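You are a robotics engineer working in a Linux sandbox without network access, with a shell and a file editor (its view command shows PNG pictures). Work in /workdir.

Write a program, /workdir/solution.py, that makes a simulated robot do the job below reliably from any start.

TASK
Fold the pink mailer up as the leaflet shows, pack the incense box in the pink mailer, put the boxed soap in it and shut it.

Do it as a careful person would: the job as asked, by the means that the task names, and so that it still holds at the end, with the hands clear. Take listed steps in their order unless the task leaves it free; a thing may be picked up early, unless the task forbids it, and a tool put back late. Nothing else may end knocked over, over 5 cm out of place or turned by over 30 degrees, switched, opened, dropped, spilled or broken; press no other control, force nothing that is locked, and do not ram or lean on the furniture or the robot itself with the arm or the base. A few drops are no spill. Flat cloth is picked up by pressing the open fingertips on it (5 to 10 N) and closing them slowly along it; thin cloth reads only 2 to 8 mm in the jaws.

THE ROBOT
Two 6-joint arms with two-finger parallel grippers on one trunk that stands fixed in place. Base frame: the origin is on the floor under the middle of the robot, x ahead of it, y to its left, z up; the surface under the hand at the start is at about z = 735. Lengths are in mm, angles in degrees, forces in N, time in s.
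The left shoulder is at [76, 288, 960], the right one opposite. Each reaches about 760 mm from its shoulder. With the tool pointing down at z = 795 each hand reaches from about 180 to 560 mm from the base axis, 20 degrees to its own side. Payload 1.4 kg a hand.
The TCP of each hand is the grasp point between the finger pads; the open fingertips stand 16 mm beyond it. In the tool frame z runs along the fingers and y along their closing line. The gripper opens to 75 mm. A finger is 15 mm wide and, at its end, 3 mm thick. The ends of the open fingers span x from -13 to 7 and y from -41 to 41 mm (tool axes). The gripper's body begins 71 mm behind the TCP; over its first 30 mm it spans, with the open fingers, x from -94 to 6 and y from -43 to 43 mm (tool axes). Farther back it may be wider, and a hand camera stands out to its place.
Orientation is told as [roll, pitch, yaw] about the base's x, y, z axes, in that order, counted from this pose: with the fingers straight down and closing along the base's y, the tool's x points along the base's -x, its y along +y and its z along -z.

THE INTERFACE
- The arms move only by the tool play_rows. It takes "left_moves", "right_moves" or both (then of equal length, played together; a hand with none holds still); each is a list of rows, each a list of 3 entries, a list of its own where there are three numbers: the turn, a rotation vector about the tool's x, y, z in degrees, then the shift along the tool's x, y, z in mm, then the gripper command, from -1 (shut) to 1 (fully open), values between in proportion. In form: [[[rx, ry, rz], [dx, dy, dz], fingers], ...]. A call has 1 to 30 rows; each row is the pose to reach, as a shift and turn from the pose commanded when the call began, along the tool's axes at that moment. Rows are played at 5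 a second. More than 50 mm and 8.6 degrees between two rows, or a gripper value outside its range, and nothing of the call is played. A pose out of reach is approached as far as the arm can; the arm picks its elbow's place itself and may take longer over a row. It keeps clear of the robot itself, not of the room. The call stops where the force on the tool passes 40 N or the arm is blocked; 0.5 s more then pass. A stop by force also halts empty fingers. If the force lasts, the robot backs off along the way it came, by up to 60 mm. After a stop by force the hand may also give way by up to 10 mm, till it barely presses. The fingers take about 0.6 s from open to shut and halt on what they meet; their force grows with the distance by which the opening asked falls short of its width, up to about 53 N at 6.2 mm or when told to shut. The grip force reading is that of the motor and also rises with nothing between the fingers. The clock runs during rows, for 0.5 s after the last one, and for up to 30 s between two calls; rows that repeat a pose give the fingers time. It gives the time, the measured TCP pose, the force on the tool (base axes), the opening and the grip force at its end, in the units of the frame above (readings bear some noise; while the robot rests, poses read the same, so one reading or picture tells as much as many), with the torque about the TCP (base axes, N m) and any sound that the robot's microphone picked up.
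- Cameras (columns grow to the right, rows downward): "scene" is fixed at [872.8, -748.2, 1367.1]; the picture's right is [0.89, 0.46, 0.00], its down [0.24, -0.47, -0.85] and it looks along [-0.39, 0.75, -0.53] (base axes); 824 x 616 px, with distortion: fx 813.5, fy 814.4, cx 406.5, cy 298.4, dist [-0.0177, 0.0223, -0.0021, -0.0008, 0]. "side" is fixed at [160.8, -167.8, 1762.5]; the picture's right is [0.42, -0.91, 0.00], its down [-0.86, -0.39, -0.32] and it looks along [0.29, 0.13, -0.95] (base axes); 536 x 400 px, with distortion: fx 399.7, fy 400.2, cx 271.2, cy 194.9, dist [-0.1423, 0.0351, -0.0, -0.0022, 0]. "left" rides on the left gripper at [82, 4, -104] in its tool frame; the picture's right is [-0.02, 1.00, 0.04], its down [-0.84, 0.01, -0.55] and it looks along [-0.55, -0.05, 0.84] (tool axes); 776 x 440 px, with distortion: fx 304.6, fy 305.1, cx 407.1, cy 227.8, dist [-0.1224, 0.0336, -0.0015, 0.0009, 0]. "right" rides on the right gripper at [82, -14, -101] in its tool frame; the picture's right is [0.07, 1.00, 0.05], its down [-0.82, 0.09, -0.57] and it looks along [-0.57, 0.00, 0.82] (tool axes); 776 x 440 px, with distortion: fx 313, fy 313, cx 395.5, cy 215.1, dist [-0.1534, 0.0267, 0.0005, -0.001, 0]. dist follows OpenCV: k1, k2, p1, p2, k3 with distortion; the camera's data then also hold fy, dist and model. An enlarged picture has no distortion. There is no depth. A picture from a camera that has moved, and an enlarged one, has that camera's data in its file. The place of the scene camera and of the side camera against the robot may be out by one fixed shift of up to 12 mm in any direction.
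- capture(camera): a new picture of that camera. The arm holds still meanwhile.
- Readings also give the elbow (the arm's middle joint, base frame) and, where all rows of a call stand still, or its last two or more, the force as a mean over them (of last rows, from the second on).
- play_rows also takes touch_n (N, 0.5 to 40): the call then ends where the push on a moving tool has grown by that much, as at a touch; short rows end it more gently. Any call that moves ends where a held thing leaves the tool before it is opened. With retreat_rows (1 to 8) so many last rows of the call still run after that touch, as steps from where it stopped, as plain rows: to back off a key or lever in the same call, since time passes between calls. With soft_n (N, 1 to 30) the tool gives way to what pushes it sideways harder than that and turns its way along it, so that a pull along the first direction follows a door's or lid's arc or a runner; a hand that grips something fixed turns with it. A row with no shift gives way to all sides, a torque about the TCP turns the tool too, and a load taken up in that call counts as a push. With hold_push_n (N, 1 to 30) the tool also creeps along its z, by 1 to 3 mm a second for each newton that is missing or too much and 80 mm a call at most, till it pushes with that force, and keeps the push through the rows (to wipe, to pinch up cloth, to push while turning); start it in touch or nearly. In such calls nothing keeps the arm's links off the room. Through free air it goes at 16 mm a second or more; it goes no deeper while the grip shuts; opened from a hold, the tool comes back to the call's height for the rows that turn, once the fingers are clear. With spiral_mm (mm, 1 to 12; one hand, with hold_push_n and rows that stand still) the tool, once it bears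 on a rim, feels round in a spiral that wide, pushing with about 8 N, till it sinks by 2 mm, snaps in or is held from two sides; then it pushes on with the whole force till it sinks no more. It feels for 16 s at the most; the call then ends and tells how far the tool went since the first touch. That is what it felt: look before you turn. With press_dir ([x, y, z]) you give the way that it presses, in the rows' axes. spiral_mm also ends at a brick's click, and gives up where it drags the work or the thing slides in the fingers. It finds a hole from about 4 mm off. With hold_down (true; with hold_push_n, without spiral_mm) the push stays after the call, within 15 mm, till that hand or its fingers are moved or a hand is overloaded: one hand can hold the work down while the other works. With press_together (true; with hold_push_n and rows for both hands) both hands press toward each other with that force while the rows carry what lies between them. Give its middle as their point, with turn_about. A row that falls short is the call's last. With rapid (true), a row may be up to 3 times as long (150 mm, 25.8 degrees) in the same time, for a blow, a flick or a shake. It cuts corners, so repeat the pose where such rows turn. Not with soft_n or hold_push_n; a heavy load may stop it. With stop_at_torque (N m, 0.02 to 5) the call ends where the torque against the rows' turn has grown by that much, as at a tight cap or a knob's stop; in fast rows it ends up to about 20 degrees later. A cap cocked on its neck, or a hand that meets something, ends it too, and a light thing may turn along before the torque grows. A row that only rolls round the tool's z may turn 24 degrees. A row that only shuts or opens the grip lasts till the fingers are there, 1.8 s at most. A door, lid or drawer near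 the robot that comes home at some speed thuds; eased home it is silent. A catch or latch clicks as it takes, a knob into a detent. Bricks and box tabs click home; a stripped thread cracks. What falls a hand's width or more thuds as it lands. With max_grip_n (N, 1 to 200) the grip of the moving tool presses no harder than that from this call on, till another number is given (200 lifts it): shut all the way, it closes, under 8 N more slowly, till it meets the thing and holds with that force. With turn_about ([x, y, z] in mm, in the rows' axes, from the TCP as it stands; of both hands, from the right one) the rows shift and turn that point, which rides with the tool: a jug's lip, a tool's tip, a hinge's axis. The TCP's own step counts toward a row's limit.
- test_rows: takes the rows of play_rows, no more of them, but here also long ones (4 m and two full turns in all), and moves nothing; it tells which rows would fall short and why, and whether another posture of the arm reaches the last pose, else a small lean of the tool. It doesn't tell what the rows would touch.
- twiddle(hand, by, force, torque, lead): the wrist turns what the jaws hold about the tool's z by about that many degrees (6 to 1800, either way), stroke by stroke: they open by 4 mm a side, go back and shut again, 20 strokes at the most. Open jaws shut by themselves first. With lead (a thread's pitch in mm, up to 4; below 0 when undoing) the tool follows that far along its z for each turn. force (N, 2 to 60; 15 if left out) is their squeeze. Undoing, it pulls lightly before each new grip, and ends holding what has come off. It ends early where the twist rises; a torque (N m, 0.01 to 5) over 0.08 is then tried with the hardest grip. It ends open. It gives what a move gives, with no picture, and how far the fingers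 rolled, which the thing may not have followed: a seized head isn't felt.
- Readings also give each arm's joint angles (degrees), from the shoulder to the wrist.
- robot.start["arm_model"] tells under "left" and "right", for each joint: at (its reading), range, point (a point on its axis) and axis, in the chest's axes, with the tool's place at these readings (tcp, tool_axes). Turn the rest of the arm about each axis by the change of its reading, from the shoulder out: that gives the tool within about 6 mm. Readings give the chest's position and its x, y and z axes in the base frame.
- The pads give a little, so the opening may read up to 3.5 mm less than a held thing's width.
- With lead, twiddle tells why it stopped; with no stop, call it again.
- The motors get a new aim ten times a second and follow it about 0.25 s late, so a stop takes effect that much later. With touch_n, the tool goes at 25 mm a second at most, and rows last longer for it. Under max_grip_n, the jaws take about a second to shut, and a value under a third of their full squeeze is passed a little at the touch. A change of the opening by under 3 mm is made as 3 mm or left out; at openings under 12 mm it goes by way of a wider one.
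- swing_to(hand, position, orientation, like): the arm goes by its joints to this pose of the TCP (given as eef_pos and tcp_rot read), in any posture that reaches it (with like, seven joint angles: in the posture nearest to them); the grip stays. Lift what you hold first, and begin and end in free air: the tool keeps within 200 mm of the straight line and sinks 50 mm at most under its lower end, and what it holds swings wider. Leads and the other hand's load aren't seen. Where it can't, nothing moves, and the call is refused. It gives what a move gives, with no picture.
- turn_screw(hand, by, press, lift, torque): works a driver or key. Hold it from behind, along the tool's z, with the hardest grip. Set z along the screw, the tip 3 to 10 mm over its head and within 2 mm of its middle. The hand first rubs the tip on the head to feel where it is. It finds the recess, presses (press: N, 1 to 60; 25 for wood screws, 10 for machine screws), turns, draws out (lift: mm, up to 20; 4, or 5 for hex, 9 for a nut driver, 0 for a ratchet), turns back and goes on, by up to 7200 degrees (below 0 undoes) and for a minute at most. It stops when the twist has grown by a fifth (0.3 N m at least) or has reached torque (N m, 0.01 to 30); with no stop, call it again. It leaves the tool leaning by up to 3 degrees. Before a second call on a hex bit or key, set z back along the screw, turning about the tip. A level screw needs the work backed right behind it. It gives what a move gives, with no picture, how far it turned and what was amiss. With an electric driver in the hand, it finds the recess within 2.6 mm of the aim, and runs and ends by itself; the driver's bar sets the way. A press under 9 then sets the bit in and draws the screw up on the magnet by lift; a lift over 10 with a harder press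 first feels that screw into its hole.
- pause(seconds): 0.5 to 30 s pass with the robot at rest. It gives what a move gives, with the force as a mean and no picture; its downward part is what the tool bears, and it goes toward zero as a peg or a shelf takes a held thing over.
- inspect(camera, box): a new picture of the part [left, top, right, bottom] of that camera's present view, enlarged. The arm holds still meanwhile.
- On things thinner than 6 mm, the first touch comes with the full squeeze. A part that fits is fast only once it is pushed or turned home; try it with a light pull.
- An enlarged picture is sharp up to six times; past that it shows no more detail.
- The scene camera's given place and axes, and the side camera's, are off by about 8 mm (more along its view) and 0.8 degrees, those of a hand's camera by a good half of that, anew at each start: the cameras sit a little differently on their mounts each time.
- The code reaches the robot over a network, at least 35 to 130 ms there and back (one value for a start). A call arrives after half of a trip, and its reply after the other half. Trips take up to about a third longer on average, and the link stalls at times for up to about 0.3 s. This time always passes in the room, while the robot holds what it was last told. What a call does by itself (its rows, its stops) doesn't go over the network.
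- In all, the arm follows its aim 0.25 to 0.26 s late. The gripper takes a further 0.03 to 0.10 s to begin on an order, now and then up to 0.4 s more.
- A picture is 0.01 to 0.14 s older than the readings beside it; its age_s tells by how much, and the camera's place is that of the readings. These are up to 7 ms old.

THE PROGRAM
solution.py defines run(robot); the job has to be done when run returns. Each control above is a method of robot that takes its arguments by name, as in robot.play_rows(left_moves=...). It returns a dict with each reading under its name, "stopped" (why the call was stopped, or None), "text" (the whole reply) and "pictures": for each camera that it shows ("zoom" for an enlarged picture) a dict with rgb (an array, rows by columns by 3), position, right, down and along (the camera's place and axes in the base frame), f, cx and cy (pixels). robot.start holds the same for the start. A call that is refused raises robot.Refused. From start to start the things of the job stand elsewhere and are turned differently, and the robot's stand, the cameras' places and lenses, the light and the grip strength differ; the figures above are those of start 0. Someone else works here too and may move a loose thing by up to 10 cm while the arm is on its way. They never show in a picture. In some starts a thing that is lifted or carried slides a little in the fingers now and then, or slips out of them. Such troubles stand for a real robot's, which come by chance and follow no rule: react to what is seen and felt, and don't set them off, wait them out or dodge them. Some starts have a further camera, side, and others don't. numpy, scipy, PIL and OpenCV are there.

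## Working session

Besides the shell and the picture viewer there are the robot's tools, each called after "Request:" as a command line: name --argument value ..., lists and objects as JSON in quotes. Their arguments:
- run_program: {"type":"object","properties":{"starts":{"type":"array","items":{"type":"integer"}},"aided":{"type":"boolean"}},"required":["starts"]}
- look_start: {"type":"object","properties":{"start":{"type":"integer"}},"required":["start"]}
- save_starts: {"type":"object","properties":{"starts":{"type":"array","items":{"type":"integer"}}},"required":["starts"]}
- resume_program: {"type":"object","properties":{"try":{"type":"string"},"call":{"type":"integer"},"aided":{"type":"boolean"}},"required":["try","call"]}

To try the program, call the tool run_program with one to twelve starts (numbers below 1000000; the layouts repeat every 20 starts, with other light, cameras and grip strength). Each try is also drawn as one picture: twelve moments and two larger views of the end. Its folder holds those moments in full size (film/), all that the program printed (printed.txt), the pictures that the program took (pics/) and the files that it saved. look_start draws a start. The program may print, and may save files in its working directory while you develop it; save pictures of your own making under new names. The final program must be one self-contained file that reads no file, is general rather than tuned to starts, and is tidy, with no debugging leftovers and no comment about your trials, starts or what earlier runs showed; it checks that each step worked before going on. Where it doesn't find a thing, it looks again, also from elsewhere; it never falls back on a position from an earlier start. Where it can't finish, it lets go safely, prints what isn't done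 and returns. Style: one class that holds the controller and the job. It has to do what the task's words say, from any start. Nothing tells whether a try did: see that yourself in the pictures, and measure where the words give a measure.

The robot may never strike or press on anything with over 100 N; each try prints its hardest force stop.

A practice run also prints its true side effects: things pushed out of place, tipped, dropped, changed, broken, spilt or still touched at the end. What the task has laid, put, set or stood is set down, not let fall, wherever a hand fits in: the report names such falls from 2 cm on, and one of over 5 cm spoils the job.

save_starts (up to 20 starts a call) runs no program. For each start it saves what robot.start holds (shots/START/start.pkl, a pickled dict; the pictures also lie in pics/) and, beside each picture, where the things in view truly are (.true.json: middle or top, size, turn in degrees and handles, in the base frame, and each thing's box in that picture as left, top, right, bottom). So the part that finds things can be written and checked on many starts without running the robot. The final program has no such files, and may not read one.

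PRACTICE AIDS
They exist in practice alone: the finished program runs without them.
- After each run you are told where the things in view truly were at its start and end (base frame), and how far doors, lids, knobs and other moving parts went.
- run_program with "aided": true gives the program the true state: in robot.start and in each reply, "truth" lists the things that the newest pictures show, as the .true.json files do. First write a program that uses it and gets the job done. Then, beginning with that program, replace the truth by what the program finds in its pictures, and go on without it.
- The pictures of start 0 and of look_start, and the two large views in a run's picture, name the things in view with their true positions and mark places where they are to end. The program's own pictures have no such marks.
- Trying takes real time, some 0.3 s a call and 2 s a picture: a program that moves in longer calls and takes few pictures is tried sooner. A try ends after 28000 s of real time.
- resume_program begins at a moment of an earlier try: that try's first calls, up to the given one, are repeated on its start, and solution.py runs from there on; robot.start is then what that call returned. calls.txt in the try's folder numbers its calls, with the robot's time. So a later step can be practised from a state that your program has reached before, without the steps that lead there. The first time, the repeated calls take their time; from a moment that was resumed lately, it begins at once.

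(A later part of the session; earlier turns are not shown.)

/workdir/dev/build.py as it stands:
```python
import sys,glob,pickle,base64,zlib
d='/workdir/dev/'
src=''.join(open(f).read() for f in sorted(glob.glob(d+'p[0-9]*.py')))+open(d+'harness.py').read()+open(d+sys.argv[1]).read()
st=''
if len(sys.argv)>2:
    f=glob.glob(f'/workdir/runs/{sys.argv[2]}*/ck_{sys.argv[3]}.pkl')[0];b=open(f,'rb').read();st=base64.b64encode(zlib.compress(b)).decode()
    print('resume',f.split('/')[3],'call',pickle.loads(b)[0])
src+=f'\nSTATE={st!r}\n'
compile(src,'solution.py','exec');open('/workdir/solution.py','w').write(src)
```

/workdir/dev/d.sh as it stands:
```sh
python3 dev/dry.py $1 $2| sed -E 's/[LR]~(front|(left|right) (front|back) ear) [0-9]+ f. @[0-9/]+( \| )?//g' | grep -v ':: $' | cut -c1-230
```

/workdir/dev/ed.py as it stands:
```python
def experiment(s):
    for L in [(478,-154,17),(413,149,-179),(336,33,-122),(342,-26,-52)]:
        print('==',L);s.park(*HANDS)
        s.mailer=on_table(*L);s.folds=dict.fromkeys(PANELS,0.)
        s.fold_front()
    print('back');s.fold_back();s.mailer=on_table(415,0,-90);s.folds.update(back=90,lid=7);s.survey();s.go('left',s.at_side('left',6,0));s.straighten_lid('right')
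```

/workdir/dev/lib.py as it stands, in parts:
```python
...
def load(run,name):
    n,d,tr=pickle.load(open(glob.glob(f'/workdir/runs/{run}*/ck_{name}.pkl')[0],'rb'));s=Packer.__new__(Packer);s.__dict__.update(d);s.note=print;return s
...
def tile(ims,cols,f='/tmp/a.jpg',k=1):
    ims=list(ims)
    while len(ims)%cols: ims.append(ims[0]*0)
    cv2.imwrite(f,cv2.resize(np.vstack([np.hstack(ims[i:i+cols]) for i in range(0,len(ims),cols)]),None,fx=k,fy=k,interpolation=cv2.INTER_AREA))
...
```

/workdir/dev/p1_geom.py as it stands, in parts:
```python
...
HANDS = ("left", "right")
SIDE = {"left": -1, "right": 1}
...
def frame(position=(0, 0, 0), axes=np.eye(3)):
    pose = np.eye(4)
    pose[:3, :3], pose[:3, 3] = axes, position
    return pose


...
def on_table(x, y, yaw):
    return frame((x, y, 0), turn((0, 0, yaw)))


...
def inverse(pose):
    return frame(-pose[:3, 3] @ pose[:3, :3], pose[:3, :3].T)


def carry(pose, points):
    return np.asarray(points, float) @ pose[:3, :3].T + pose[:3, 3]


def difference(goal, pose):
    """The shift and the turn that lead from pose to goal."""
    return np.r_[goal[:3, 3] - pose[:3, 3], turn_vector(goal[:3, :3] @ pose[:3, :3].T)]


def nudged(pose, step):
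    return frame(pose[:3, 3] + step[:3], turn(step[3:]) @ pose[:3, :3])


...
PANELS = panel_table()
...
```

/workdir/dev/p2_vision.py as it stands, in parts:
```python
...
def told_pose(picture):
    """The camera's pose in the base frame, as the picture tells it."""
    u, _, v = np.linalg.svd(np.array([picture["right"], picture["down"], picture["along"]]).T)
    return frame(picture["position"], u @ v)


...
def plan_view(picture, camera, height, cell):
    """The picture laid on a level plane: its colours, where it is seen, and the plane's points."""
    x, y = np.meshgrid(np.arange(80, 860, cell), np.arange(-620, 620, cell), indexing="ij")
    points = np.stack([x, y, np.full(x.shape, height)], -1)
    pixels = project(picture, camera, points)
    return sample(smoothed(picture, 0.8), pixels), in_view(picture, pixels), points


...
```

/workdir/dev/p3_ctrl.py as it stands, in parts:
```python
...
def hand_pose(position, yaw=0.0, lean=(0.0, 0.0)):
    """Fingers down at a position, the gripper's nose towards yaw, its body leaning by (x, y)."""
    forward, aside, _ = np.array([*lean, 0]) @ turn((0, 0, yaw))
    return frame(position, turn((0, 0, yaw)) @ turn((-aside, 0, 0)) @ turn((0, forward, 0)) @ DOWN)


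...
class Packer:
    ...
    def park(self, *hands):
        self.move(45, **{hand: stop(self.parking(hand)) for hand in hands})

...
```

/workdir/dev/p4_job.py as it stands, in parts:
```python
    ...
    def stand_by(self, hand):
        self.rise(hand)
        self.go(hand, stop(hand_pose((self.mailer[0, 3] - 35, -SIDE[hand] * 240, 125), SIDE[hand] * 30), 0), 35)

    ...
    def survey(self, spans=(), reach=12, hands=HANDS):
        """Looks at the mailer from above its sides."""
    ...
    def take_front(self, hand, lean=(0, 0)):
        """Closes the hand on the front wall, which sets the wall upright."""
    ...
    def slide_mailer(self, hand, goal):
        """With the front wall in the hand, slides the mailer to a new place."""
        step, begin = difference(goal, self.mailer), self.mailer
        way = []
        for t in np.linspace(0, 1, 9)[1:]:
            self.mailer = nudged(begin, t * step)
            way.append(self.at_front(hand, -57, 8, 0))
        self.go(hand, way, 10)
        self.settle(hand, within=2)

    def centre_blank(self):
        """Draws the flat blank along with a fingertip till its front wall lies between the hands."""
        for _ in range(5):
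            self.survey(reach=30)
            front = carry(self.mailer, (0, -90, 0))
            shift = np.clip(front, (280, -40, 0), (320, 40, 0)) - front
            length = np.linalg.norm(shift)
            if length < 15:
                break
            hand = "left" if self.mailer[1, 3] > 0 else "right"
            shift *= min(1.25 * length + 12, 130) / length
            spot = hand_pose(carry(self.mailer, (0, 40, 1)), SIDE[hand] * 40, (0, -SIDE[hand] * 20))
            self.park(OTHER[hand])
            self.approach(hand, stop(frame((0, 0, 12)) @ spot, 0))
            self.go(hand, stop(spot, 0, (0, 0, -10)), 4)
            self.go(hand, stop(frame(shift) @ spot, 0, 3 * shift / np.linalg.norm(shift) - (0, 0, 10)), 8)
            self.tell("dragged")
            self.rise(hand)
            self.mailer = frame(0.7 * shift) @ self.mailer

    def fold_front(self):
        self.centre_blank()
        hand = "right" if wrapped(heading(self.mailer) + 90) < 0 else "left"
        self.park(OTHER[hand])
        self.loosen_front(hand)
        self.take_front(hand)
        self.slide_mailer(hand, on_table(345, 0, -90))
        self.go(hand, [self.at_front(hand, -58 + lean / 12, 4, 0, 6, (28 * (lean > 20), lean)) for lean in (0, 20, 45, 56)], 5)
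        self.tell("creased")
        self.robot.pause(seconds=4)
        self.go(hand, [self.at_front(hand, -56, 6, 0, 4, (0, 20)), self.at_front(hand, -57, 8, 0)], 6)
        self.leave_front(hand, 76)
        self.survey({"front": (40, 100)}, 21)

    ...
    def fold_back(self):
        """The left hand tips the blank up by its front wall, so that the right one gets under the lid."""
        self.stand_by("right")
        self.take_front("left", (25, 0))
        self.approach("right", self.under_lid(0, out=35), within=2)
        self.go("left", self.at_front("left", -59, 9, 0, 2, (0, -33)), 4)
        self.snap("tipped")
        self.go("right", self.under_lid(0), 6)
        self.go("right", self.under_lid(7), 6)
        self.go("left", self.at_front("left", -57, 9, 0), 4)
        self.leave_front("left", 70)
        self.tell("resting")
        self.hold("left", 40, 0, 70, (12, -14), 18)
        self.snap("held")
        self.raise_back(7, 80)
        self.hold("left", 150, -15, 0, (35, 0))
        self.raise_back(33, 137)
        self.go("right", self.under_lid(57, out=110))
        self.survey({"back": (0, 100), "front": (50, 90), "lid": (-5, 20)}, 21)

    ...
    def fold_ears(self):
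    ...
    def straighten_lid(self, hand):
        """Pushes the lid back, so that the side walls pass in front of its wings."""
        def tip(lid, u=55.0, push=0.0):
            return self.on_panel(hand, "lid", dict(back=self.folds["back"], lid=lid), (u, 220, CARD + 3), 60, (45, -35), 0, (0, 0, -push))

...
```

```bash
cd /workdir; cat dev/p2_vision.py dev/lib.py dev/shapes.py
```

```text
# ---------------------------------------------------------------- pictures

def told_pose(picture):
    """The camera's pose in the base frame, as the picture tells it."""
    u, _, v = np.linalg.svd(np.array([picture["right"], picture["down"], picture["along"]]).T)
    return frame(picture["position"], u @ v)


def project(picture, camera, points):
    """Pixels of points; what is behind or far beside the camera lands outside the picture."""
    local = (np.asarray(points, float) - camera[:3, 3]) @ camera[:3, :3]
    depth = np.maximum(local[..., 2], 1e-3)
    x, y = local[..., 0] / depth, local[..., 1] / depth
    k1, k2, p1, p2, k3 = picture.get("dist", np.zeros(5))
    r = np.minimum(x * x + y * y, 4.0)
    x, y = np.clip(x, -9, 9), np.clip(y, -9, 9)
    x, y = x * k + 2 * p1 * x * y + p2 * (r + 2 * x * x), y * k + p1 * (r + 2 * y * y) + 2 * p2 * x * y
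    return np.stack([picture["f"] * x + picture["cx"], picture.get("fy", picture["f"]) * y + picture["cy"]], -1)


def in_view(picture, pixels, margin=3):
    height, width = picture["rgb"].shape[:2]
    return np.all((pixels > margin) & (pixels < [width - 1 - margin, height - 1 - margin]), -1)


def sample(image, pixels):
    """Image values on a two-dimensional array of pixels."""
    return cv2.remap(image, pixels.astype(np.float32), None, cv2.INTER_LINEAR, borderMode=cv2.BORDER_REPLICATE)


def smoothed(picture, blur=0.6):
    return cv2.GaussianBlur(picture["rgb"].astype(np.float32), (0, 0), blur)


PINK = np.array([0.35, -1.0, 0.65], np.float32)


def plan_view(picture, camera, height, cell):
    """The picture laid on a level plane: its colours, where it is seen, and the plane's points."""
    x, y = np.meshgrid(np.arange(80, 860, cell), np.arange(-620, 620, cell), indexing="ij")
    points = np.stack([x, y, np.full(x.shape, height)], -1)
    pixels = project(picture, camera, points)
    return sample(smoothed(picture, 0.8), pixels), in_view(picture, pixels), points


def search_blank(picture, camera, cell=4.0):
    """The best place of the flat blank's outline in a picture: a score and a pose."""
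    colours, seen, points = plan_view(picture, camera, CARD, cell)
    pink = cv2.GaussianBlur(np.log(colours + 12) @ PINK, (0, 0), 1.0)
    slope = np.stack(np.gradient(pink), -1)
    slope *= seen[..., None] / (np.linalg.norm(slope, axis=-1, keepdims=True) + 0.012)
    spectrum = np.fft.rfft2(cv2.GaussianBlur(slope, (0, 0), 1.0), axes=(0, 1))
    outline, normals = edge_points(BLANK_EDGES)
    best = (-1.0, None)
    for yaw in range(-180, 180, 3):
        axes = turn((0, 0, yaw))
        cells = np.round(outline @ axes.T / cell).astype(int)
        stencil = np.zeros_like(slope)
        np.add.at(stencil, (cells[:, 0], cells[:, 1]), -(normals @ axes.T)[:, :2] / len(outline))
        match = np.fft.irfft2((spectrum * np.fft.rfft2(stencil, axes=(0, 1)).conj()).sum(-1), pink.shape)
        if match.max() > best[0]:
            x, y, _ = points.reshape(-1, 3)[match.argmax()]
            best = (match.max(), on_table(x, y, yaw))
    return best


def across_edges(picture, camera, points, normals, tangents):
    """Pixels of edge points and the outward direction across each edge in the picture."""
    pixels = project(picture, camera, points)
    across = (project(picture, camera, points + tangents) - pixels)[:, ::-1] * [1, -1]
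    across /= np.linalg.norm(across, axis=1, keepdims=True) + 1e-9
    outward = np.sum(across * (project(picture, camera, points + normals) - pixels), 1)
    return pixels, across * np.sign(outward)[:, None]


def peaks(strength, steps):
    """For each row, the place and height of its highest inner peak (height 0 if it has none)."""
    k = np.argmax(strength[:, 4:-4], 1) + 4
    before, top, after = (strength[np.arange(len(k)), k + d] for d in (-1, 0, 1))
    place = steps[k] + 0.5 * np.clip(0.5 * (before - after) / (before - 2 * top + after - 1e-9), -1, 1)
    return place, top * ((top >= before) & (top >= after))


def fit_flat_blank(picture, camera, reaches=(40, 40, 25, 15, 8, 5, 3, 3)):
    """Refines a camera's pose in the flat blank's frame; also counts the edge points that agree."""
    colours = smoothed(picture)
    pink, light = colours @ PINK, colours.sum(2)
    for reach in reaches:
        points, normals = edge_points(BLANK_EDGES + (SLOT_EDGES if reach < 5 else []))
        pixels, across = across_edges(picture, camera, points, normals, np.cross((0, 0, 1), normals))
        steps = np.arange(-reach - 2, reach + 2.1, 0.5)
        profile = sample(pink, pixels[:, None] + across[:, None] * steps[:, None])
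        place, height = peaks(-2 * gaussian_filter1d(profile, 1.5, axis=1, order=1), steps)
        found = pixels + across * place[:, None]
        inside, outside = sample(light, np.array([found - 2 * across, found + 6 * across]))
        good = in_view(picture, pixels) & (height > 0.007 * inside) & (outside > 0.65 * inside)
        if good.sum() < 40:
            return camera, 0

        def misses(step):
            return np.sum((project(picture, nudged(camera, step), points[good]) - found[good]) * across[good], 1)

        step = solve(misses, np.zeros(6), [20, 20, 20, 5, 5, 5], reach / 6, rounds=2)
        agreeing = int(np.sum(np.abs(misses(step)) < 0.7))
        camera = nudged(camera, step)
    return camera, agreeing


def panel_poses(state):
    """Every panel's pose in the table frame; the state holds x, y, yaw and the folds."""
    poses = {None: on_table(state["x"], state["y"], state["yaw"])}
    for name, panel in PANELS.items():
        poses[name] = poses[panel.parent] @ about(panel.point, panel.axis * state.get(name, 0))
    return poses


def new_view(picture, camera):
    """A picture with its edges' doubled directions, once blurred and once sharp."""
    logs = np.log(smoothed(picture, 0.8) + 30)
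    down, right = np.gradient(np.dstack([logs.mean(2), 2 * logs @ PINK]), axis=(0, 1))
    tensor = np.dstack([(right ** 2 - down ** 2).sum(2), 2 * (right * down).sum(2), (right ** 2 + down ** 2).sum(2)])
    tensor = cv2.GaussianBlur(tensor, (0, 0), 0.7)
    sharp = tensor[..., :2] / (cv2.dilate(tensor[..., 2], np.ones((3, 3))) + 0.015 ** 2)[..., None]
    return SimpleNamespace(picture=picture, camera=camera, sharp=sharp, blurred=cv2.GaussianBlur(sharp, (0, 0), 1.5))


def visible_edges(view, poses):
    """The panels' rim points that no other panel hides: places, tangents and their panels' names."""
    eye, points, tangents, names = view.camera[:3, 3], [], [], []
    for name, panel in PANELS.items():
        rim, normals = panel.rim
        points.append(carry(poses[name], rim * (1, 1, carry(inverse(poses[name]), eye)[2] > 0)))
        tangents.append(np.cross((0, 0, 1), normals) @ poses[name][:3, :3].T)
        names += [name] * len(rim)
    points, tangents, names = np.concatenate(points), np.concatenate(tangents), np.array(names)
    seen = np.ones(len(points), bool)
    for name, panel in PANELS.items():
        local, source = (carry(inverse(poses[name]), p) - (0, 0, CARD / 2) for p in (points, eye))
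        beyond = np.flatnonzero(seen & (local[:, 2] * np.sign(source[2]) < -1))
        local = local[beyond]
        hits = local + (source - local) * (local[:, 2] / (local[:, 2] - source[2]))[:, None]
        places, normals = panel.sides
        seen[beyond] = np.any(hits @ normals.T > np.sum(places * normals, 1), 1)
    return points[seen], tangents[seen], names[seen]


def edge_scores(view, edges, points, tangents):
    """How well the picture's edges follow each point's tangent; points may have one leading axis."""
    pixels = project(view.picture, view.camera, points)
    x, y = np.moveaxis(project(view.picture, view.camera, points + tangents) - pixels, -1, 0)
    found = sample(edges, pixels.reshape(-1, *pixels.shape[-2:])).reshape(pixels.shape)
    return in_view(view.picture, pixels) * ((y * y - x * x) * found[..., 0] - 2 * x * y * found[..., 1]) / (x * x + y * y + 0.05)


def best_place(views, state, reach, step, kind):
    """The state at the best of a grid of places within reach of its own."""
    offsets = np.arange(-reach, reach + step / 2, step)
    shifts = np.array([(x, y, 0) for x in offsets for y in offsets])
    seen = [[part[::1 + int(reach / 25)] for part in visible_edges(view, panel_poses(state))] for view in views]
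    best = (-np.inf, state)
    for yaw in offsets[np.abs(offsets) <= 50] / 2:
        motion = about(np.array([state["x"], state["y"], 0]), (0, 0, yaw))
        scores = sum(edge_scores(view, getattr(view, kind), carry(motion, points) + shifts[:, None],
                                 tangents @ motion[:3, :3].T).sum(1) for view, (points, tangents, _) in zip(views, seen))
        if scores.max() > best[0]:
            x, y, _ = shifts[scores.argmax()]
            best = (scores.max(), dict(state, x=state["x"] + x, y=state["y"] + y, yaw=state["yaw"] + yaw))
    return best[1]


def agreement(views, state, kind="sharp"):
    """The edge scores of all that should be seen of the mailer."""
    poses = panel_poses(state)
    return np.concatenate([edge_scores(view, getattr(view, kind), *visible_edges(view, poses)[:2]) for view in views])


def fits(views, state):
    scores = agreement(views, state)
    return scores.sum() > 0.17 * np.count_nonzero(scores)


def best_fold(views, state, name, angles, kind):
    return max(({**state, name: angle} for angle in angles), key=lambda trial: agreement(views, trial, kind).sum())


def fit_mailer(views, state, spans, reach):
    """The state that agrees best with the views: its place within reach, each named fold within its span."""
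    state = best_place(views, state, reach, 3 if reach < 50 else 5, "blurred")
    for name, (low, high) in spans.items():
        state = best_fold(views, state, name, np.arange(low, high + 1, 2.0), "blurred")
    for reach in (3, 1.2):
        state = best_place(views, state, reach, reach / 3, "sharp")
        for name in spans:
            state = best_fold(views, state, name, state[name] + np.linspace(-reach, reach, 7), "sharp")
    return state


ITEM_GRIP = 10.0
ITEMS = {"incense box": SimpleNamespace(size=np.array([120.0, 36, 18]), tint=np.array([0.3, 0.4, -0.7], np.float32)),
         "boxed soap": SimpleNamespace(size=np.array([72.0, 46, 20]), tint=np.array([-0.8, 1, -0.2], np.float32))}


def find_item(picture, camera, item, cell=2.0):
    """An item's pose on the table, from the most tinted patch that has its size; None if there is none."""
    def filtered(image, operation, width):
        return cv2.morphologyEx(image, operation, cv2.getStructuringElement(cv2.MORPH_ELLIPSE, (int(width / cell) | 1,) * 2))

    colours, seen, points = plan_view(picture, camera, item.size[2] / 2, cell)
    tint = np.log(colours + 10) @ item.tint
    tint = filtered(np.where(seen, tint, tint.min()), cv2.MORPH_CLOSE, 8)
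    ground = filtered(tint, cv2.MORPH_OPEN, 90)
    contrast = filtered(tint, cv2.MORPH_OPEN, 22) - ground
    for _ in range(4):
        peak = np.unravel_index(cv2.GaussianBlur(contrast, (0, 0), 2).argmax(), contrast.shape)
        if contrast[peak] < 0.08:
            break
        labels = cv2.connectedComponents(filtered(np.uint8(tint > ground[peak] + contrast[peak] / 2), cv2.MORPH_OPEN, 10))[1]
        patch = labels == labels[peak]
        (x, y), sides, yaw = cv2.minAreaRect(points[patch][:, :2].astype(np.float32))
        excess = np.sort(sides)[::-1] - item.size[:2]
        if np.all((excess > -9) & (excess < 20)) and seen[cv2.dilate(np.uint8(patch), np.ones((5, 5))) > 0].all():
            return on_table(x, y, yaw + 90 * (sides[1] > sides[0]))
        contrast[patch] = 0
    return None


APEXES = np.array([[6.2, -38.8, 13.9], [6.2, 38.8, 13.9]])


def find_apex(light, guess):
    """The pixel of a dark fingertip's end near a guess, or None."""
    zoom, half = 4, 32
    patch = cv2.resize(cv2.getRectSubPix(light, (2 * half, 2 * half), tuple(map(float, guess))),
                       None, fx=zoom, fy=zoom, interpolation=cv2.INTER_CUBIC)
    dark, level = np.percentile(patch[-8 * zoom:], 6), np.percentile(patch, 60)
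    for _ in range(2):
        _, labels = cv2.connectedComponents((patch < (dark + level) / 2).astype(np.uint8))
        foot = labels[-1][labels[-1] > 0]
        if not len(foot):
            return None
        rows, columns = np.nonzero(labels == np.bincount(foot).argmax())
        top, middle = rows.min(), columns[rows < rows.min() + 3 * zoom].mean()
        if top < 4 * zoom:
            return None
        level = patch[top - 3 * zoom, int(middle)]
    return guess + np.array([middle + 0.5, top]) / zoom - half


import glob,pickle
exec(''.join(open(f).read() for f in sorted(glob.glob('/workdir/dev/p[0-9]*.py'))));exec(open('/workdir/dev/shapes.py').read())
np.set_printoptions(precision=1,suppress=True,linewidth=200)
def load(run,name):
    n,d,tr=pickle.load(open(glob.glob(f'/workdir/runs/{run}*/ck_{name}.pkl')[0],'rb'));s=Packer.__new__(Packer);s.__dict__.update(d);s.note=print;return s
def _pc(p):
    g=np.stack(np.meshgrid(np.arange(-228,228,4.),np.arange(-122,294,4.)),-1).reshape(-1,2);o=p.outline[:,:2].astype(np.float32)
    g=g[np.all((g>=o.min(0))&(g<=o.max(0)),1)];g=[q for q in g if cv2.pointPolygonTest(o,tuple(q),False)>=0]
    for a,b in zip(o,np.roll(o,1,0)): g+=list(np.linspace(a,b,int(np.linalg.norm(a-b)/3)+2))
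    return np.c_[np.array(g),np.full(len(g),1.5)]
PC={k:_pc(p) for k,p in PANELS.items()}
def check(s,folds,lim=25,**pts):
    qs={h:s.arms[h].angles for h in HANDS};ws={h:s.arms[h].opening for h in HANDS};o=[]
    for h,p in pts.items():
        qs[h]=s.angles_for(h,p.pose,qs[h])[0];ws[h]=p.opening;m=np.linalg.norm(difference(p.pose,s.true_chain(h,qs[h])[0]))
        o.append('%s q%s%s'%(h[0].upper(),qs[h].round().astype(int),' MISS %.0f'%m if m>1 else ''))
        A=arm_cloud(s,h,qs[h],ws[h],True);T=cKDTree(A)
        if A[:,2].min()<lim:o.append('table %.0f %s'%(A[:,2].min(),NAMES[A[:,2].argmin()]))
        for k,v in PC.items():
            d,j=T.query(carry(s.mailer@panel_pose(k,folds),v),distance_upper_bound=lim);i=d.argmin()
            if d[i]<lim:o.append('%s %.0f %s'%(k,d[i],NAMES[j[i]]))
    c=clearance(s,qs,ws)
    if len(pts)>1 and c[0]<45:o.append('ARMS %.0f %s'%c[:2])
    if c[2]<55:o.append('SHELF %.0f'%c[2])
    return ' | '.join(o)
TN={'front wall':'front','back wall':'back','lid':'lid','tuck flap':'tuck'}
for _s in HANDS:
    for _a,_b in (('front ear','front ear'),('back ear','back ear'),('outer wall','outer'),('wall top','top'),('inner wall','inner'),('lid wing','wing')): TN[_s+' '+_a]=_s+' '+_b
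def snapload(f):
    d=pickle.load(open(f,'rb'));d['pic']['rgb']=cv2.imread(f[:-3]+'png')[:,:,::-1];return d
def true_state(T,off=(0,0,0)):
    m=T['pink mailer'];return dict({b:T['pink mailer '+a]['now'] for a,b in TN.items() if 'pink mailer '+a in T},x=m['centre'][0]+off[0],y=m['centre'][1]+off[1],yaw=m['yaw']+off[2])
def overlay(v,st):
    im=v.picture['rgb'][:,:,::-1].copy();P,T,N=visible_edges(v,panel_poses(st));sc=edge_scores(v,v.sharp,P,T)
    for p,c in zip(project(v.picture,v.camera,P),sc):
        if abs(p).max()<3000: cv2.circle(im,tuple(int(round(x)) for x in p),1,(0,255,0) if c>.3 else (255,0,0),-1)
    return im
def tile(ims,cols,f='/tmp/a.jpg',k=1):
    ims=list(ims)
    while len(ims)%cols: ims.append(ims[0]*0)
    cv2.imwrite(f,cv2.resize(np.vstack([np.hstack(ims[i:i+cols]) for i in range(0,len(ims),cols)]),None,fx=k,fy=k,interpolation=cv2.INTER_AREA))
def lookload(f):
    d=pickle.load(open(f,'rb'));d['views']=[new_view(dict(p,rgb=cv2.imdecode(p['rgb'],1)),c) for p,c in d['pics']];return d
def quality(v,st,names=None):
    P,T,N=visible_edges(v,panel_poses(st));k=in_view(v.picture,project(v.picture,v.camera,P))
    if names: k&=np.isin(N,names)
    return edge_scores(v,v.sharp,P,T)[k].sum()/max(1,k.sum())
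from scipy.spatial import ConvexHull,cKDTree
def _box(x,y,z): return np.array([[a,b,c] for a in x for b in y for c in z],float)
def _cyl(a,b,r):
    a=np.array(a,float);b=np.array(b,float);d=(b-a)/np.linalg.norm(b-a);u=np.cross(d,[.3,.5,.81]);u/=np.linalg.norm(u);v=np.cross(d,u)
    return np.array([e+r*(u*np.cos(t)+v*np.sin(t)) for e in(a,b) for t in np.arange(10)*np.pi/5])
SECT=[(0,-6.5,2.3),(-29,-32,7),(-54,-55,18),(-69,-94,24),(-84,-94,24)]
def finger_hulls(s): return [np.r_[_box((a[1],6.3),(0,s*a[2]),(a[0],)),_box((b[1],6.3),(0,s*b[2]),(b[0],))] for a,b in zip(SECT,SECT[1:])]
BODY=[_box((-94,6),(-43,43),(-85,-104)),_cyl((-44,0,-104),(-44,0,-205),30),_box((-95,-73),(-15,15),(-104,-125))]
def cloud(hulls,gap=6):
    P=[]
    for h in hulls:
        for tri in h[ConvexHull(h).simplices]:
            n=int(max(np.linalg.norm(tri-np.roll(tri,1,0),axis=1))/gap)+1
            P+=[(i*tri[0]+j*tri[1]+(n-i-j)*tri[2])/n for i in range(n+1) for j in range(n+1-i)]
    P=np.array(P);_,k=np.unique(np.round(P/gap*1.3),axis=0,return_index=True);return P[k]
CAM=[_box((-15,80),(-4,4),(-130,-140)),_box((74,102),(-14,14),(-120,-150))]
WRIST=[_cyl((36,0,0),(97,0,0),30),_box((-30,90),(-20,20),(25,48)),_cyl((0,-36,74),(0,36,74),33)]
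FORE=[_box((20,225),(-20,20),(0,50))]
PARTS={'f+':finger_hulls(1),'f-':finger_hulls(-1),'body':BODY,'cam':CAM,'wrist':WRIST,'fore':FORE}
CLOUDS={k:cloud(v,12 if k=='fore' else 7) for k,v in PARTS.items()}
def part_poses(s,h,q,w,true=False):
    T,d,p=chain(s.arms[h].model,q);tip=T@FINGER_END
    c=p[5]+d[5]*((p[4]-p[5])@d[5]);x=(p[4]-c)/np.linalg.norm(p[4]-c);z=p[3]-c;z-=x*(z@x);z/=np.linalg.norm(z)
    f=(p[3]-p[2])/np.linalg.norm(p[3]-p[2]);y=np.cross(z,x)
    P={'f+':tip@frame((0,w/2,0)),'f-':tip@frame((0,-w/2,0)),'body':tip,'cam':tip,'wrist':frame(c,np.array([x,y,z]).T),'fore':frame(p[2],np.array([f,y,np.cross(f,y)]).T)}
    G=s.true_chain(h,q)[0]@inverse(tip) if true else frame((0,0,225))
    return {k:G@v for k,v in P.items()}
NAMES=np.concatenate([[k]*len(v) for k,v in CLOUDS.items()])
def arm_cloud(s,h,q,w,true=False): return np.concatenate([carry(P,CLOUDS[k]) for k,P in part_poses(s,h,q,w,true).items()])
def clearance(s,qs,ws):
    A,B=[arm_cloud(s,h,qs[h],ws[h]) for h in HANDS]
    d,i=cKDTree(B,balanced_tree=False).query(A,distance_upper_bound=45);k=d.argmin()
    sh=min(np.hypot(np.maximum(C[:,0]-150,0),np.maximum(abs(C[:,2]-130)-30,0)).min() for C in (A,B))
    return (d[k],NAMES[k]+'/'+NAMES[i[k]],sh) if d[k]<45 else (45,'',sh)
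```

```bash
cd /workdir; python3 dev/build.py ed.py 025 over; time sh dev/d.sh
```

```text
resume 025_start14 call 96
== (478, -154, 17)
centre_blank:997<fold_front:1003 :: shelf 7  @0/1
rise:794<centre_blank:999 :: shelf 20  @0/2
fork_front:923<loosen_front:937 :: shelf 48  @0/1
fork_front:923<loosen_front:937 :: shelf 41  @0/1
take_front:953<fold_front:1007 :: shelf 46  @1/2
take_front:959<fold_front:1007 :: shelf 46  @0/1 | 
take_front:959<fold_front:1007 :: shelf 40  @0/1 | 
take_front:961<fold_front:1007 :: shelf 41  @0/1 | 
jaws:639<take_front:962 :: shelf 42  @1/2 | 
jaws:639<take_front:962 :: shelf 42  @1/2 | 
slide_mailer:979<fold_front:1008 :: shelf 23  @2/8 | 
fold_front:1009<experiment:1473 :: table left 9 body @3/4
== (413, 149, -179)
approach:801<take_front:951 :: shelf 40  @0/1
take_front:953<fold_front:1007 :: shelf 37  @1/2
take_front:959<fold_front:1007 :: shelf 40  @0/1 | 
take_front:959<fold_front:1007 :: shelf 39  @0/1 | 
take_front:961<fold_front:1007 :: shelf 41  @0/1 | 
jaws:639<take_front:962 :: shelf 43  @1/2 | 
jaws:639<take_front:962 :: shelf 43  @1/2 | 
slide_mailer:979<fold_front:1008 :: shelf 30  @1/8 | 
fold_front:1009<experiment:1473 :: table right 9 body @3/4
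== (336, 33, -122)
take_front:953<fold_front:1007 :: shelf 41  @1/2
take_front:959<fold_front:1007 :: shelf 48  @0/1 | 
fold_front:1009<experiment:1473 :: table right 9 body @3/4
== (342, -26, -52)
approach:801<take_front:951 :: shelf 48  @0/1
take_front:953<fold_front:1007 :: shelf 40  @1/2
take_front:959<fold_front:1007 :: shelf 47  @0/1 | 
fold_front:1009<experiment:1473 :: table left 9 body @3/4
back
fold_back:1038<experiment:1474 :: shelf 11  @0/1
fold_back:1040<experiment:1474 :: shelf 11  @0/1 | 
fold_back:1041<experiment:1474 :: shelf 11  @0/1 | 
fold_back:1042<experiment:1474 :: shelf 28  @0/1 | 
raise_back:1027<fold_back:1047 :: R~tuck 9 f+ @0/1
raise_back:1027<fold_back:1047 :: R~tuck 6 f+ @0/1
raise_back:1027<fold_back:1047 :: R~tuck 5 f+ @0/1
raise_back:1027<fold_back:1047 :: R~tuck 2 f+ @0/1
raise_back:1027<fold_back:1047 :: R~tuck 1 f+ @0/1
raise_back:1030<fold_back:1047 :: R~tuck 1 f+ @0/5
raise_back:1027<fold_back:1049 :: R~tuck 1 f+ @0/1
raise_back:1027<fold_back:1049 :: R~tuck 1 f+ @0/1
raise_back:1027<fold_back:1049 :: R~tuck 2 f+ @0/1
raise_back:1030<fold_back:1049 :: R~tuck 1 f+ @3/5
experiment:1474 :: L~left wing 8 f+ @0/1
straighten_lid:1137<experiment:1474 :: L~tuck 1 wrist @0/2 | L~left wing 1 f+ @0/2 | L~lid 0 body @0/2 | R~right wing 2 f- @1/2 | R~tuck 1 f+ @1/2
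straighten_lid:1138<experiment:1474 :: L~tuck 1 wrist @0/1 | R~tuck 1 f- @0/1 | L~left wing 7 f+ @0/1
straighten_lid:1141<experiment:1474 :: R~tuck 0 f- @1/2 | L~left wing 1 body @1/2 | L~tuck 1 wrist @1/2 | R~right wing 1 f+ @1/2 | L~lid 0 body @1/2
rise:794<survey:834 :: L~left wing 8 f+ @0/2
survey:836<straighten_lid:1142 :: L~left wing 8 f+ @0/2
dry: rows 1676 calls 301
real	0m19.983s
user	0m19.967s
sys	0m0.117s
```

```bash
cd /workdir; cat > /tmp/lay.py <<'E'
import json,glob
for n in range(20):
    T={}
    for f in glob.glob(f'shots/{n}/pics/*.true.json'):
        d=json.load(open(f))
        for t in (d if isinstance(d,list) else d.get('things',d.get('truth',[]))): T[t['name']]=t
    print(n,[(k,[int(v) for v in t.get('centre',t.get('top',[0,0,0]))[:2]],int(t.get('yaw',0))) for k,t in T.items() if not k.startswith('pink mailer ')], 'side' if glob.glob(f'shots/{n}/pics/*side*') else '')
E
python3 /tmp/lay.py; grep -n "def fold_back" -A42 runs/061_start13/solution.py | head -80; grep -n "def fork_back\|def fork\|def loosen" -A28 runs/061_start13/solution.py | head -90
```

```text
0 [('pink mailer', [446, -60], -57), ('incense box', [442, 280], -87), ('boxed soap', [454, -330], -90), ('pressing board', [494, 53], -87)] side
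1 [('pink mailer', [478, -154], 17), ('incense box', [417, 238], -85), ('boxed soap', [437, -365], -70)] side
2 [('pink mailer', [379, -27], -107), ('incense box', [482, 290], -96), ('boxed soap', [430, -348], -135)] side
3 [('pink mailer', [442, -45], -100), ('incense box', [416, 264], -84), ('boxed soap', [486, -333], -78)] side
4 [('pink mailer', [447, 0], -72), ('incense box', [484, 341], -95), ('boxed soap', [431, -298], -89)] side
5 [('pink mailer', [347, -70], -97), ('incense box', [369, 258], -89), ('boxed soap', [347, -376], -104)] side
6 [('pink mailer', [389, 15], -160), ('incense box', [369, 328], -90), ('boxed soap', [381, -328], -95)] side
7 [('pink mailer', [368, 136], -54), ('incense box', [346, 380], -84), ('boxed soap', [391, -290], -99)] side
8 [('pink mailer', [336, 33], -122), ('incense box', [346, 387], -84), ('boxed soap', [401, -228], -91)] side
9 [('pink mailer', [397, 51], -83), ('incense box', [455, 391], -89), ('boxed soap', [444, -208], -87)] side
10 [('pink mailer', [425, -64], -93), ('incense box', [471, 269], -86), ('boxed soap', [488, -352], -84), ('teal pyjama shorts', [528, 40], 0), ('pressing board', [530, 40], -86)] side
11 [('pink mailer', [444, -37], -83), ('incense box', [446, 297], -85), ('boxed soap', [520, -335], -106), ('teal pyjama shorts', [508, 82], 0), ('pressing board', [510, 82], -85)] side
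12 [('pink mailer', [365, 64], -103), ('incense box', [367, 382], -84), ('boxed soap', [402, -235], -83)] side
13 [('pink mailer', [342, -26], -52), ('incense box', [353, 299], -86), ('boxed soap', [364, -317], -99)] side
14 [('pink mailer', [419, -46], -113), ('incense box', [421, 310], -90), ('boxed soap', [439, -341], -99), ('pressing board', [466, 69], -89)] side
15 [('pink mailer', [411, 16], -57), ('incense box', [421, 304], -88), ('boxed soap', [421, -314], -93)] side
16 [('pink mailer', [362, 60], -120), ('incense box', [335, 395], -86), ('boxed soap', [373, -213], -108)] side
17 [('pink mailer', [416, 29], -66), ('incense box', [439, 284], -85), ('boxed soap', [463, -330], -112)] side
18 [('pink mailer', [413, 149], -179), ('incense box', [391, 364], -91), ('boxed soap', [388, -256], -45)] side
19 [('pink mailer', [342, -27], -64), ('incense box', [345, 297], -84), ('boxed soap', [402, -364], -55)] side
991:    def fold_back(self):
992-        self.park("left")
993-        self.loosen("right", "back", 9, (104, 48), 1)
994-        bend = self.folds["floor"] + self.folds["back"]
995-        self.stand_by("right")
996-        self.hold("left", 40, -5, 70, (12, -17), 18)
997-        self.folds.update(floor=0, back=bend)
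998-        self.tell("held")
999-        self.raise_back(bend - 5, 80)
1000-        self.hold("left", 150, -15, 0, (35, 0))
1001-        self.raise_back(33, 144)
1002-        self.survey({"back": (40, 100), "lid": (-5, 20)})
1003-
1004-    def raise_back(self, begin, end):
1005-        def tip(angle, push=0.0, out=0.0):
1006-            depth, gap = (np.interp(angle, (5, 30, 90, 140), span) for span in ((9, 18, 28, 35), (14, 18, 7, 5)))
1007-            point = self.on_panel("right", "tuck", {"back": angle, "lid": 11 * push}, (77.6 - depth + out, 256, -gap),
1008-                                  np.interp(angle, (60, 140), (20, 80)), (np.interp(angle, (60, 140), (55, 40)), np.interp(angle, (30, 100), (-8, 14))), 0,
1009-                                  (-0.5 * push * (angle < 80), 0, push))
1010-            point.pose[2, 3] = max(point.pose[2, 3], 5)
1011-            return point
1012-
1013-        self.go("right", [self.at("right", (170, 130, 150), 20, (45, -10)), tip(begin + 8, out=70), tip(begin, out=30)])
1014-        self.settle("right", within=2)
1015-        self.go("right", tip(begin), 8)
1016-        for a in np.linspace(begin, end, 7)[1:]:
1017-            self.go("right", tip(a, min(1.1, (a - begin) / 20)), 10)
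1018-            self.tell("a%d" % a)
1019-        self.robot.pause(seconds=4)
1020-        self.go("right", [tip(a) for a in np.linspace(end, 0.45 * end, 6)[1:]], 15)
1021-        self.folds["back"] = 0.54 * end
1022-        self.go("right", tip(0.45 * end, out=110))
1023-
1024-    def beside(self, hand, point, out, up):
1025-        return stop(frame(self.mailer[:3, :3] @ (SIDE[hand] * out, 0, up)) @ point.pose, 0)
1026-
1027-    def sweep(self, hand, tip, name, far, push):
1028-        """Pushes a flap far inwards with a fingertip, so that it springs back to about square."""
1029-        begin = max(0, self.folds[name] - 20)
1030-        self.go(hand, [self.beside(hand, tip(begin, gap=22), *way) for way in [(70, 40), (30, 5), (0, 0)]])
1031-        self.settle(hand, within=2)
1032-        self.go(hand, [tip(angle, push) for angle in np.linspace(begin, far, 7)], 7)
1033-        self.robot.pause(seconds=4)
885:    def fork(self, hand, bend, heel, out):
886-        """Bends a panel up: one finger presses at heel, behind its crease, the other lifts its edge.
887-
888-        out is the sign of v towards the edge. A flat panel is held by the fingertip's very end, so its stroke is short.
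889-        """
890-        force, grip, angle = (25, 15, 24) if bend < 4 else (19, 8.5, 41)
891-
892-        def tip(z, lean, share=0.0, width=None):
893-            push = share * force * np.array([0, -0.2 * out if width else 0, -1])
894-            point = self.at(hand, (*heel, z), 90, (0, -out * lean), width or OPENING, push, out)
895-            point.opening -= 14 if width else 0
896-            return point
897-
898-        self.go(hand, [tip(110, -4.5), tip(13, -4.5)])
899-        self.settle(hand, within=1.0)
900-        self.go(hand, [tip(4, -4.5), tip(1, -4.5, 1)], 4)
901-        self.go(hand, [tip(1, -4.5, 1, OPENING - 5)] * 5, 4, grip)
902-        width = self.width(hand)
903-        self.tell("squeezed")
904-        self.go(hand, [tip(1, 0, 1, width), tip(1, 20, 1, width), tip(1, angle, cos(angle), width)], 3)
905-        self.tell("forked")
906-        self.robot.pause(seconds=3)
907-        self.go(hand, [tip(1, angle, 0.7)] * 3 + [tip(40, 22), tip(110, 0)])
908-        self.tell("let go")
909-
910:    def loosen(self, hand, name, least, heel, out):
911-        """Forks a panel till it stays up by the least angle; the lid's weight may lift the floor instead."""
912-        panels = ("floor", "back") if name == "back" else (name,)
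913-        for _ in range(8):
914-            self.rise(hand)
915-            self.go(hand, self.at(hand, (*heel, 110), 90, opening=OPENING), grip=200)
916-            self.look([hand], {panel: (0, 36) for panel in panels})
917-            bend = sum(self.folds[panel] for panel in panels)
918-            if bend > least:
919-                return
920-            try:
921-                self.fork(hand, bend, heel, out)
922-            except Interrupted:
923-                self.go(hand, stop(self.arms[hand].goal, OPENING))
924-        raise Unfinished(f"the {name} wall could not be lifted")
925-
926-    def at_front(self, hand, v, z, opening, force=0.0, lean=(0, 0)):
927-        """A stop astride the front wall, told by the end of the inner finger."""
928-        u, aside = self.pinch
929-        return self.at(hand, (u, v, z), 90, np.add(lean, aside), opening, (0, 0, -force), -1)
930-
931-    def take_front(self, hand, u=30.0, lean=(0, 0)):
932-        """Closes the hand on the front wall, which sets the wall upright."""
933-        self.pinch = u, lean
934-        low = self.folds["front"] < 50
935-        opening, force = (74, 17) if low else (55, 0)
936-        self.approach(hand, self.at_front(hand, -53, 18, opening), 82, 1.0)
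937-        if low:
938-            self.go(hand, [self.at_front(hand, -53, 7, opening), self.at_front(hand, -53, 4, opening, force)], 4)
```

```bash
cd /workdir; cat > /tmp/pv.py <<'E'
exec(open('/workdir/dev/lib.py').read())
ims=[]
for n in (5,8,13,19,16,7):
    st=pickle.load(open(f'shots/{n}/start.pkl','rb'));p=st['pictures']['side'];c=frame((0,0,-735))@told_pose(p)
    col,seen,pts=plan_view(p,c,0,2.0)
    im=np.ascontiguousarray(col[::-1,::-1,::-1].clip(0,255).astype(np.uint8))
    for x in (150,300,600,650,700):
        r=int((860-x)/2);cv2.line(im,(0,r),(620,r),(0,255,255),1);cv2.putText(im,str(x),(2,r-2),0,.4,(0,0,255),1)
    cv2.line(im,(310,0),(310,390),(0,255,255),1);cv2.putText(im,str(n),(580,20),0,.6,(0,0,255),2)
    ims.append(im)
tile(ims,3,k=.8)
E
python3 /tmp/pv.py
```

```text
(no output)
```

View /tmp/a.jpg

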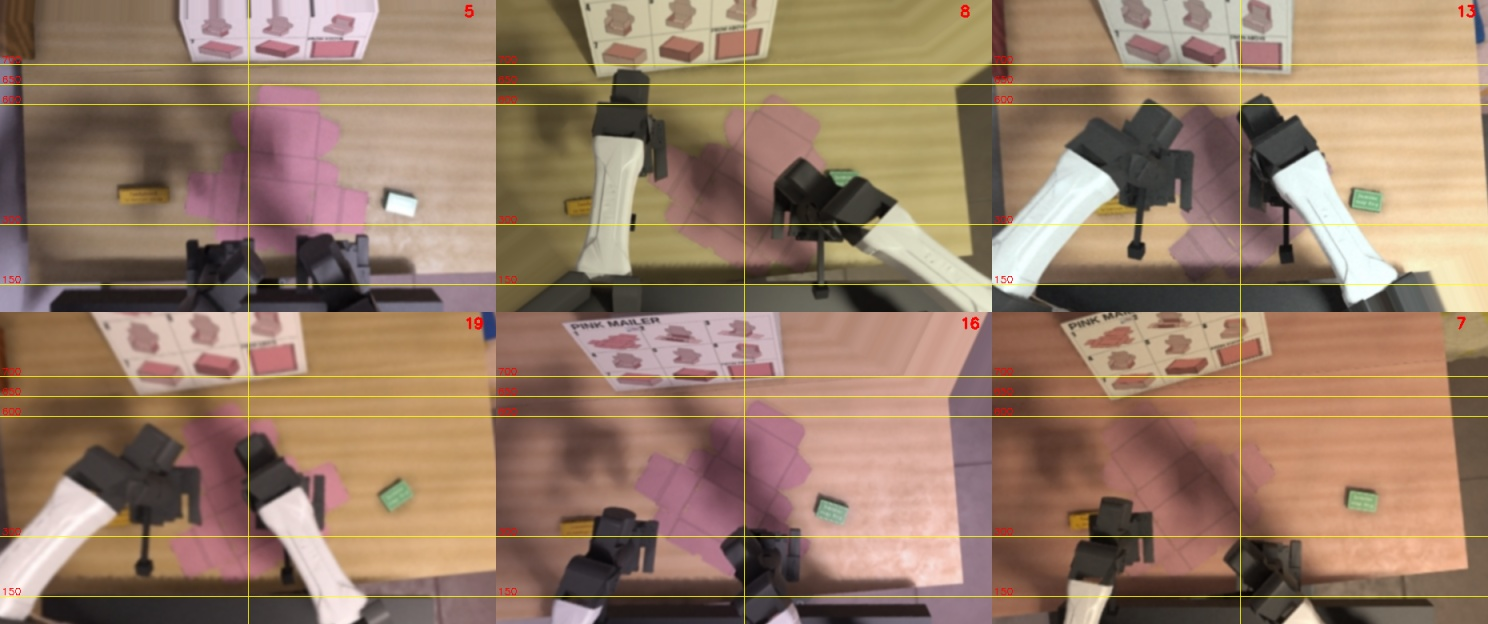

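```bash
cd /workdir; python3 - <<'E'
p='dev/p4_job.py';s=open(p).read()
s=s.replace("""            front = carry(self.mailer, (0, -90, 0))
            shift = np.clip(front, (280, -40, 0), (320, 40, 0)) - front
            length = np.linalg.norm(shift)
            if length < 15:
                break
            hand = "left" if self.mailer[1, 3] > 0 else "right"
            shift *= min(1.25 * length + 12, 130) / length
            spot = hand_pose(carry(self.mailer, (0, 40, 1)), SIDE[hand] * 40, (0, -SIDE[hand] * 20))
""","""            shift = (290 + 62 * self.mailer[0, 0] ** 2, 0, 0) - carry(self.mailer, (0, -90, 0))
            if abs(shift[0]) < 12 and abs(shift[1]) < 45:
                break
            hand = "left" if self.mailer[1, 3] > 0 else "right"
            shift *= min(1.25 + 10 / np.linalg.norm(shift), 130 / np.linalg.norm(shift))
            spot = hand_pose(carry(self.mailer, (0, 40, 1)), SIDE[hand] * 75, (0, -SIDE[hand] * 20))
""")
s=s.replace("""        self.take_front("left", (25, 0))
""","""        self.take_front("left", (25, 0))
        self.slide_mailer("left", on_table(372, 10, -112))
""")
s=s.replace("self.slide_mailer(hand, on_table(345, 0, -90))","self.slide_mailer(hand, on_table(365, 0, -90))")
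s=s.replace("""        step, begin = difference(goal, self.mailer), self.mailer
        way = []
        for t in np.linspace(0, 1, 9)[1:]:
            self.mailer = nudged(begin, t * step)
""","""        grasp = frame((SIDE[hand] * 30, -59, 0))
        begin, way = self.mailer @ grasp, []
        for t in np.linspace(0, 1, 9)[1:]:
            self.mailer = nudged(begin, np.repeat([t * t, t], 3) * difference(goal @ grasp, begin)) @ inverse(grasp)
""")
open(p,'w').write(s)
E
cat > dev/ed.py <<'E'
def experiment(s):
    for L in [(478,-154,17),(413,149,-179),(336,33,-122),(342,-26,-52),(389,15,-160),(347,-70,-97),(342,-27,-64)]:
        print('==',L);s.park(*HANDS)
        s.mailer=on_table(*L);s.folds=dict.fromkeys(PANELS,0.)
        s.fold_front()
    print('back');s.fold_back();s.fold_ears();s.folds.update(lid=7);s.straighten_lid('right')
E
python3 dev/build.py ed.py 025 over; time sh dev/d.sh | grep -v "R~tuck . f+ @.../\?.$" | cut -c1-170 | head -70
```

```text
resume 025_start14 call 96
== (478, -154, 17)
== (413, 149, -179)
== (336, 33, -122)
== (342, -26, -52)
rise:794<centre_blank:997 :: ik right -3 [ 45.  71.  18.  71.  75. -25.] @1/2
rise:794<survey:834 :: ik right -3 [ 45.  71.  18.  71.  75. -25.] @1/2
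== (389, 15, -160)
rise:794<centre_blank:997 :: ik left -3 [ 51.  71.  18.  70.  76. -22.] @1/2
rise:794<survey:834 :: ik left -3 [ 51.  71.  18.  70.  76. -22.] @1/2
== (347, -70, -97)
fork_front:923<loosen_front:937 :: ik right -7 [ 43.  73.  41.  85.  58. -43.] @0/1
fork_front:926<loosen_front:937 :: ik right -7 [ 43.  73.  42.  85.  58. -43.] @2/5
== (342, -27, -64)
back
raise_back:1025<fold_back:1046 :: R~tuck 9 f+ @0/1
raise_back:1025<fold_back:1046 :: R~tuck 6 f+ @0/1
raise_back:1025<fold_back:1046 :: R~tuck 5 f+ @0/1
raise_back:1025<fold_back:1046 :: R~tuck 2 f+ @0/1
raise_back:1025<fold_back:1046 :: R~tuck 1 f+ @0/1 | L~tuck 1 wrist @0/1
raise_back:1028<fold_back:1046 :: R~tuck 1 f+ @0/5
raise_back:1025<fold_back:1048 :: R~tuck 1 f+ @0/1
raise_back:1025<fold_back:1048 :: R~tuck 1 f+ @0/1
raise_back:1025<fold_back:1048 :: R~tuck 2 f+ @0/1
raise_back:1025<fold_back:1048 :: shelf 34  @0/1
raise_back:1028<fold_back:1048 :: R~tuck 1 f+ @3/5
approach:799<take_front:951 :: shelf 33  @0/1
square_walls:1113<fold_ears:1094 :: L~left front ear 7 body @0/1 | 
square_walls:1115<fold_ears:1094 :: L~left front ear 7 body @0/2 | R~right wing 2 f+ @1/2
square_walls:1116<fold_ears:1094 :: L~left front ear 7 body @0/2 | R~right wing 1 f+ @0/2
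square_walls:1119<fold_ears:1094 :: R~right wing 10 f+ @1/5
square_walls:1120<fold_ears:1094 :: R~right wing 10 f+ @0/2
square_walls:1122<fold_ears:1094 :: R~right wing 2 f+ @0/2
leave_front:969<square_walls:1127 :: arms 19 wrist/f- @3/4
sweep:1060<fold_ear:1078 :: R~right wing 4 body @6/7
straighten_lid:1136<experiment:1473 :: R~right wing 2 f- @1/2 | R~tuck 1 f+ @1/2
straighten_lid:1137<experiment:1473 :: L~tuck 0 wrist @0/1 | R~tuck 1 f- @0/1 | 
straighten_lid:1140<experiment:1473 :: R~tuck 1 f- @1/2 | R~right wing 1 f- @1/2
dry: rows 3041 calls 521
real	0m33.292s
user	0m33.423s
sys	0m0.051s
```

```bash
cd /workdir; cat > dev/ed.py <<'E'
def experiment(s):
    s.mailer=on_table(365,0,-90);s.folds.update(front=76);s.survey()
    print('back');s.fold_back();s.stand_by('left');s.take_front('right',(36,0))
E
sed -i 's/(u, 220, CARD + 3), 60, (45, -35)/(u, 220, CARD + 3), 80, (45, -35)/' dev/p4_job.py
for y in -100 -95; do sed -i -E "s/on_table\(372, 10, -[0-9]+\)/on_table(372, 10, $y)/" dev/p4_job.py; python3 dev/build.py ed.py 025 over;  sh dev/d.sh | grep -v ":: R~tuck . f+ @./.$" | cut -c1-170 | head -70; done
```

```text
resume 025_start14 call 96
back
fold_back:1037<experiment:1470 :: shelf 40  @0/1
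fold_back:1039<experiment:1470 :: shelf 40  @0/1 | 
fold_back:1040<experiment:1470 :: shelf 40  @0/1 | 
raise_back:1025<fold_back:1046 :: R~tuck 1 f+ @0/1 | L~tuck 3 wrist @0/1
dry: rows 330 calls 54
resume 025_start14 call 96
back
fold_back:1037<experiment:1470 :: shelf 34  @0/1
fold_back:1039<experiment:1470 :: shelf 34  @0/1 | 
fold_back:1040<experiment:1470 :: shelf 34  @0/1 | 
raise_back:1025<fold_back:1046 :: R~tuck 1 f+ @0/1 | L~tuck 6 wrist @0/1
dry: rows 330 calls 54
```

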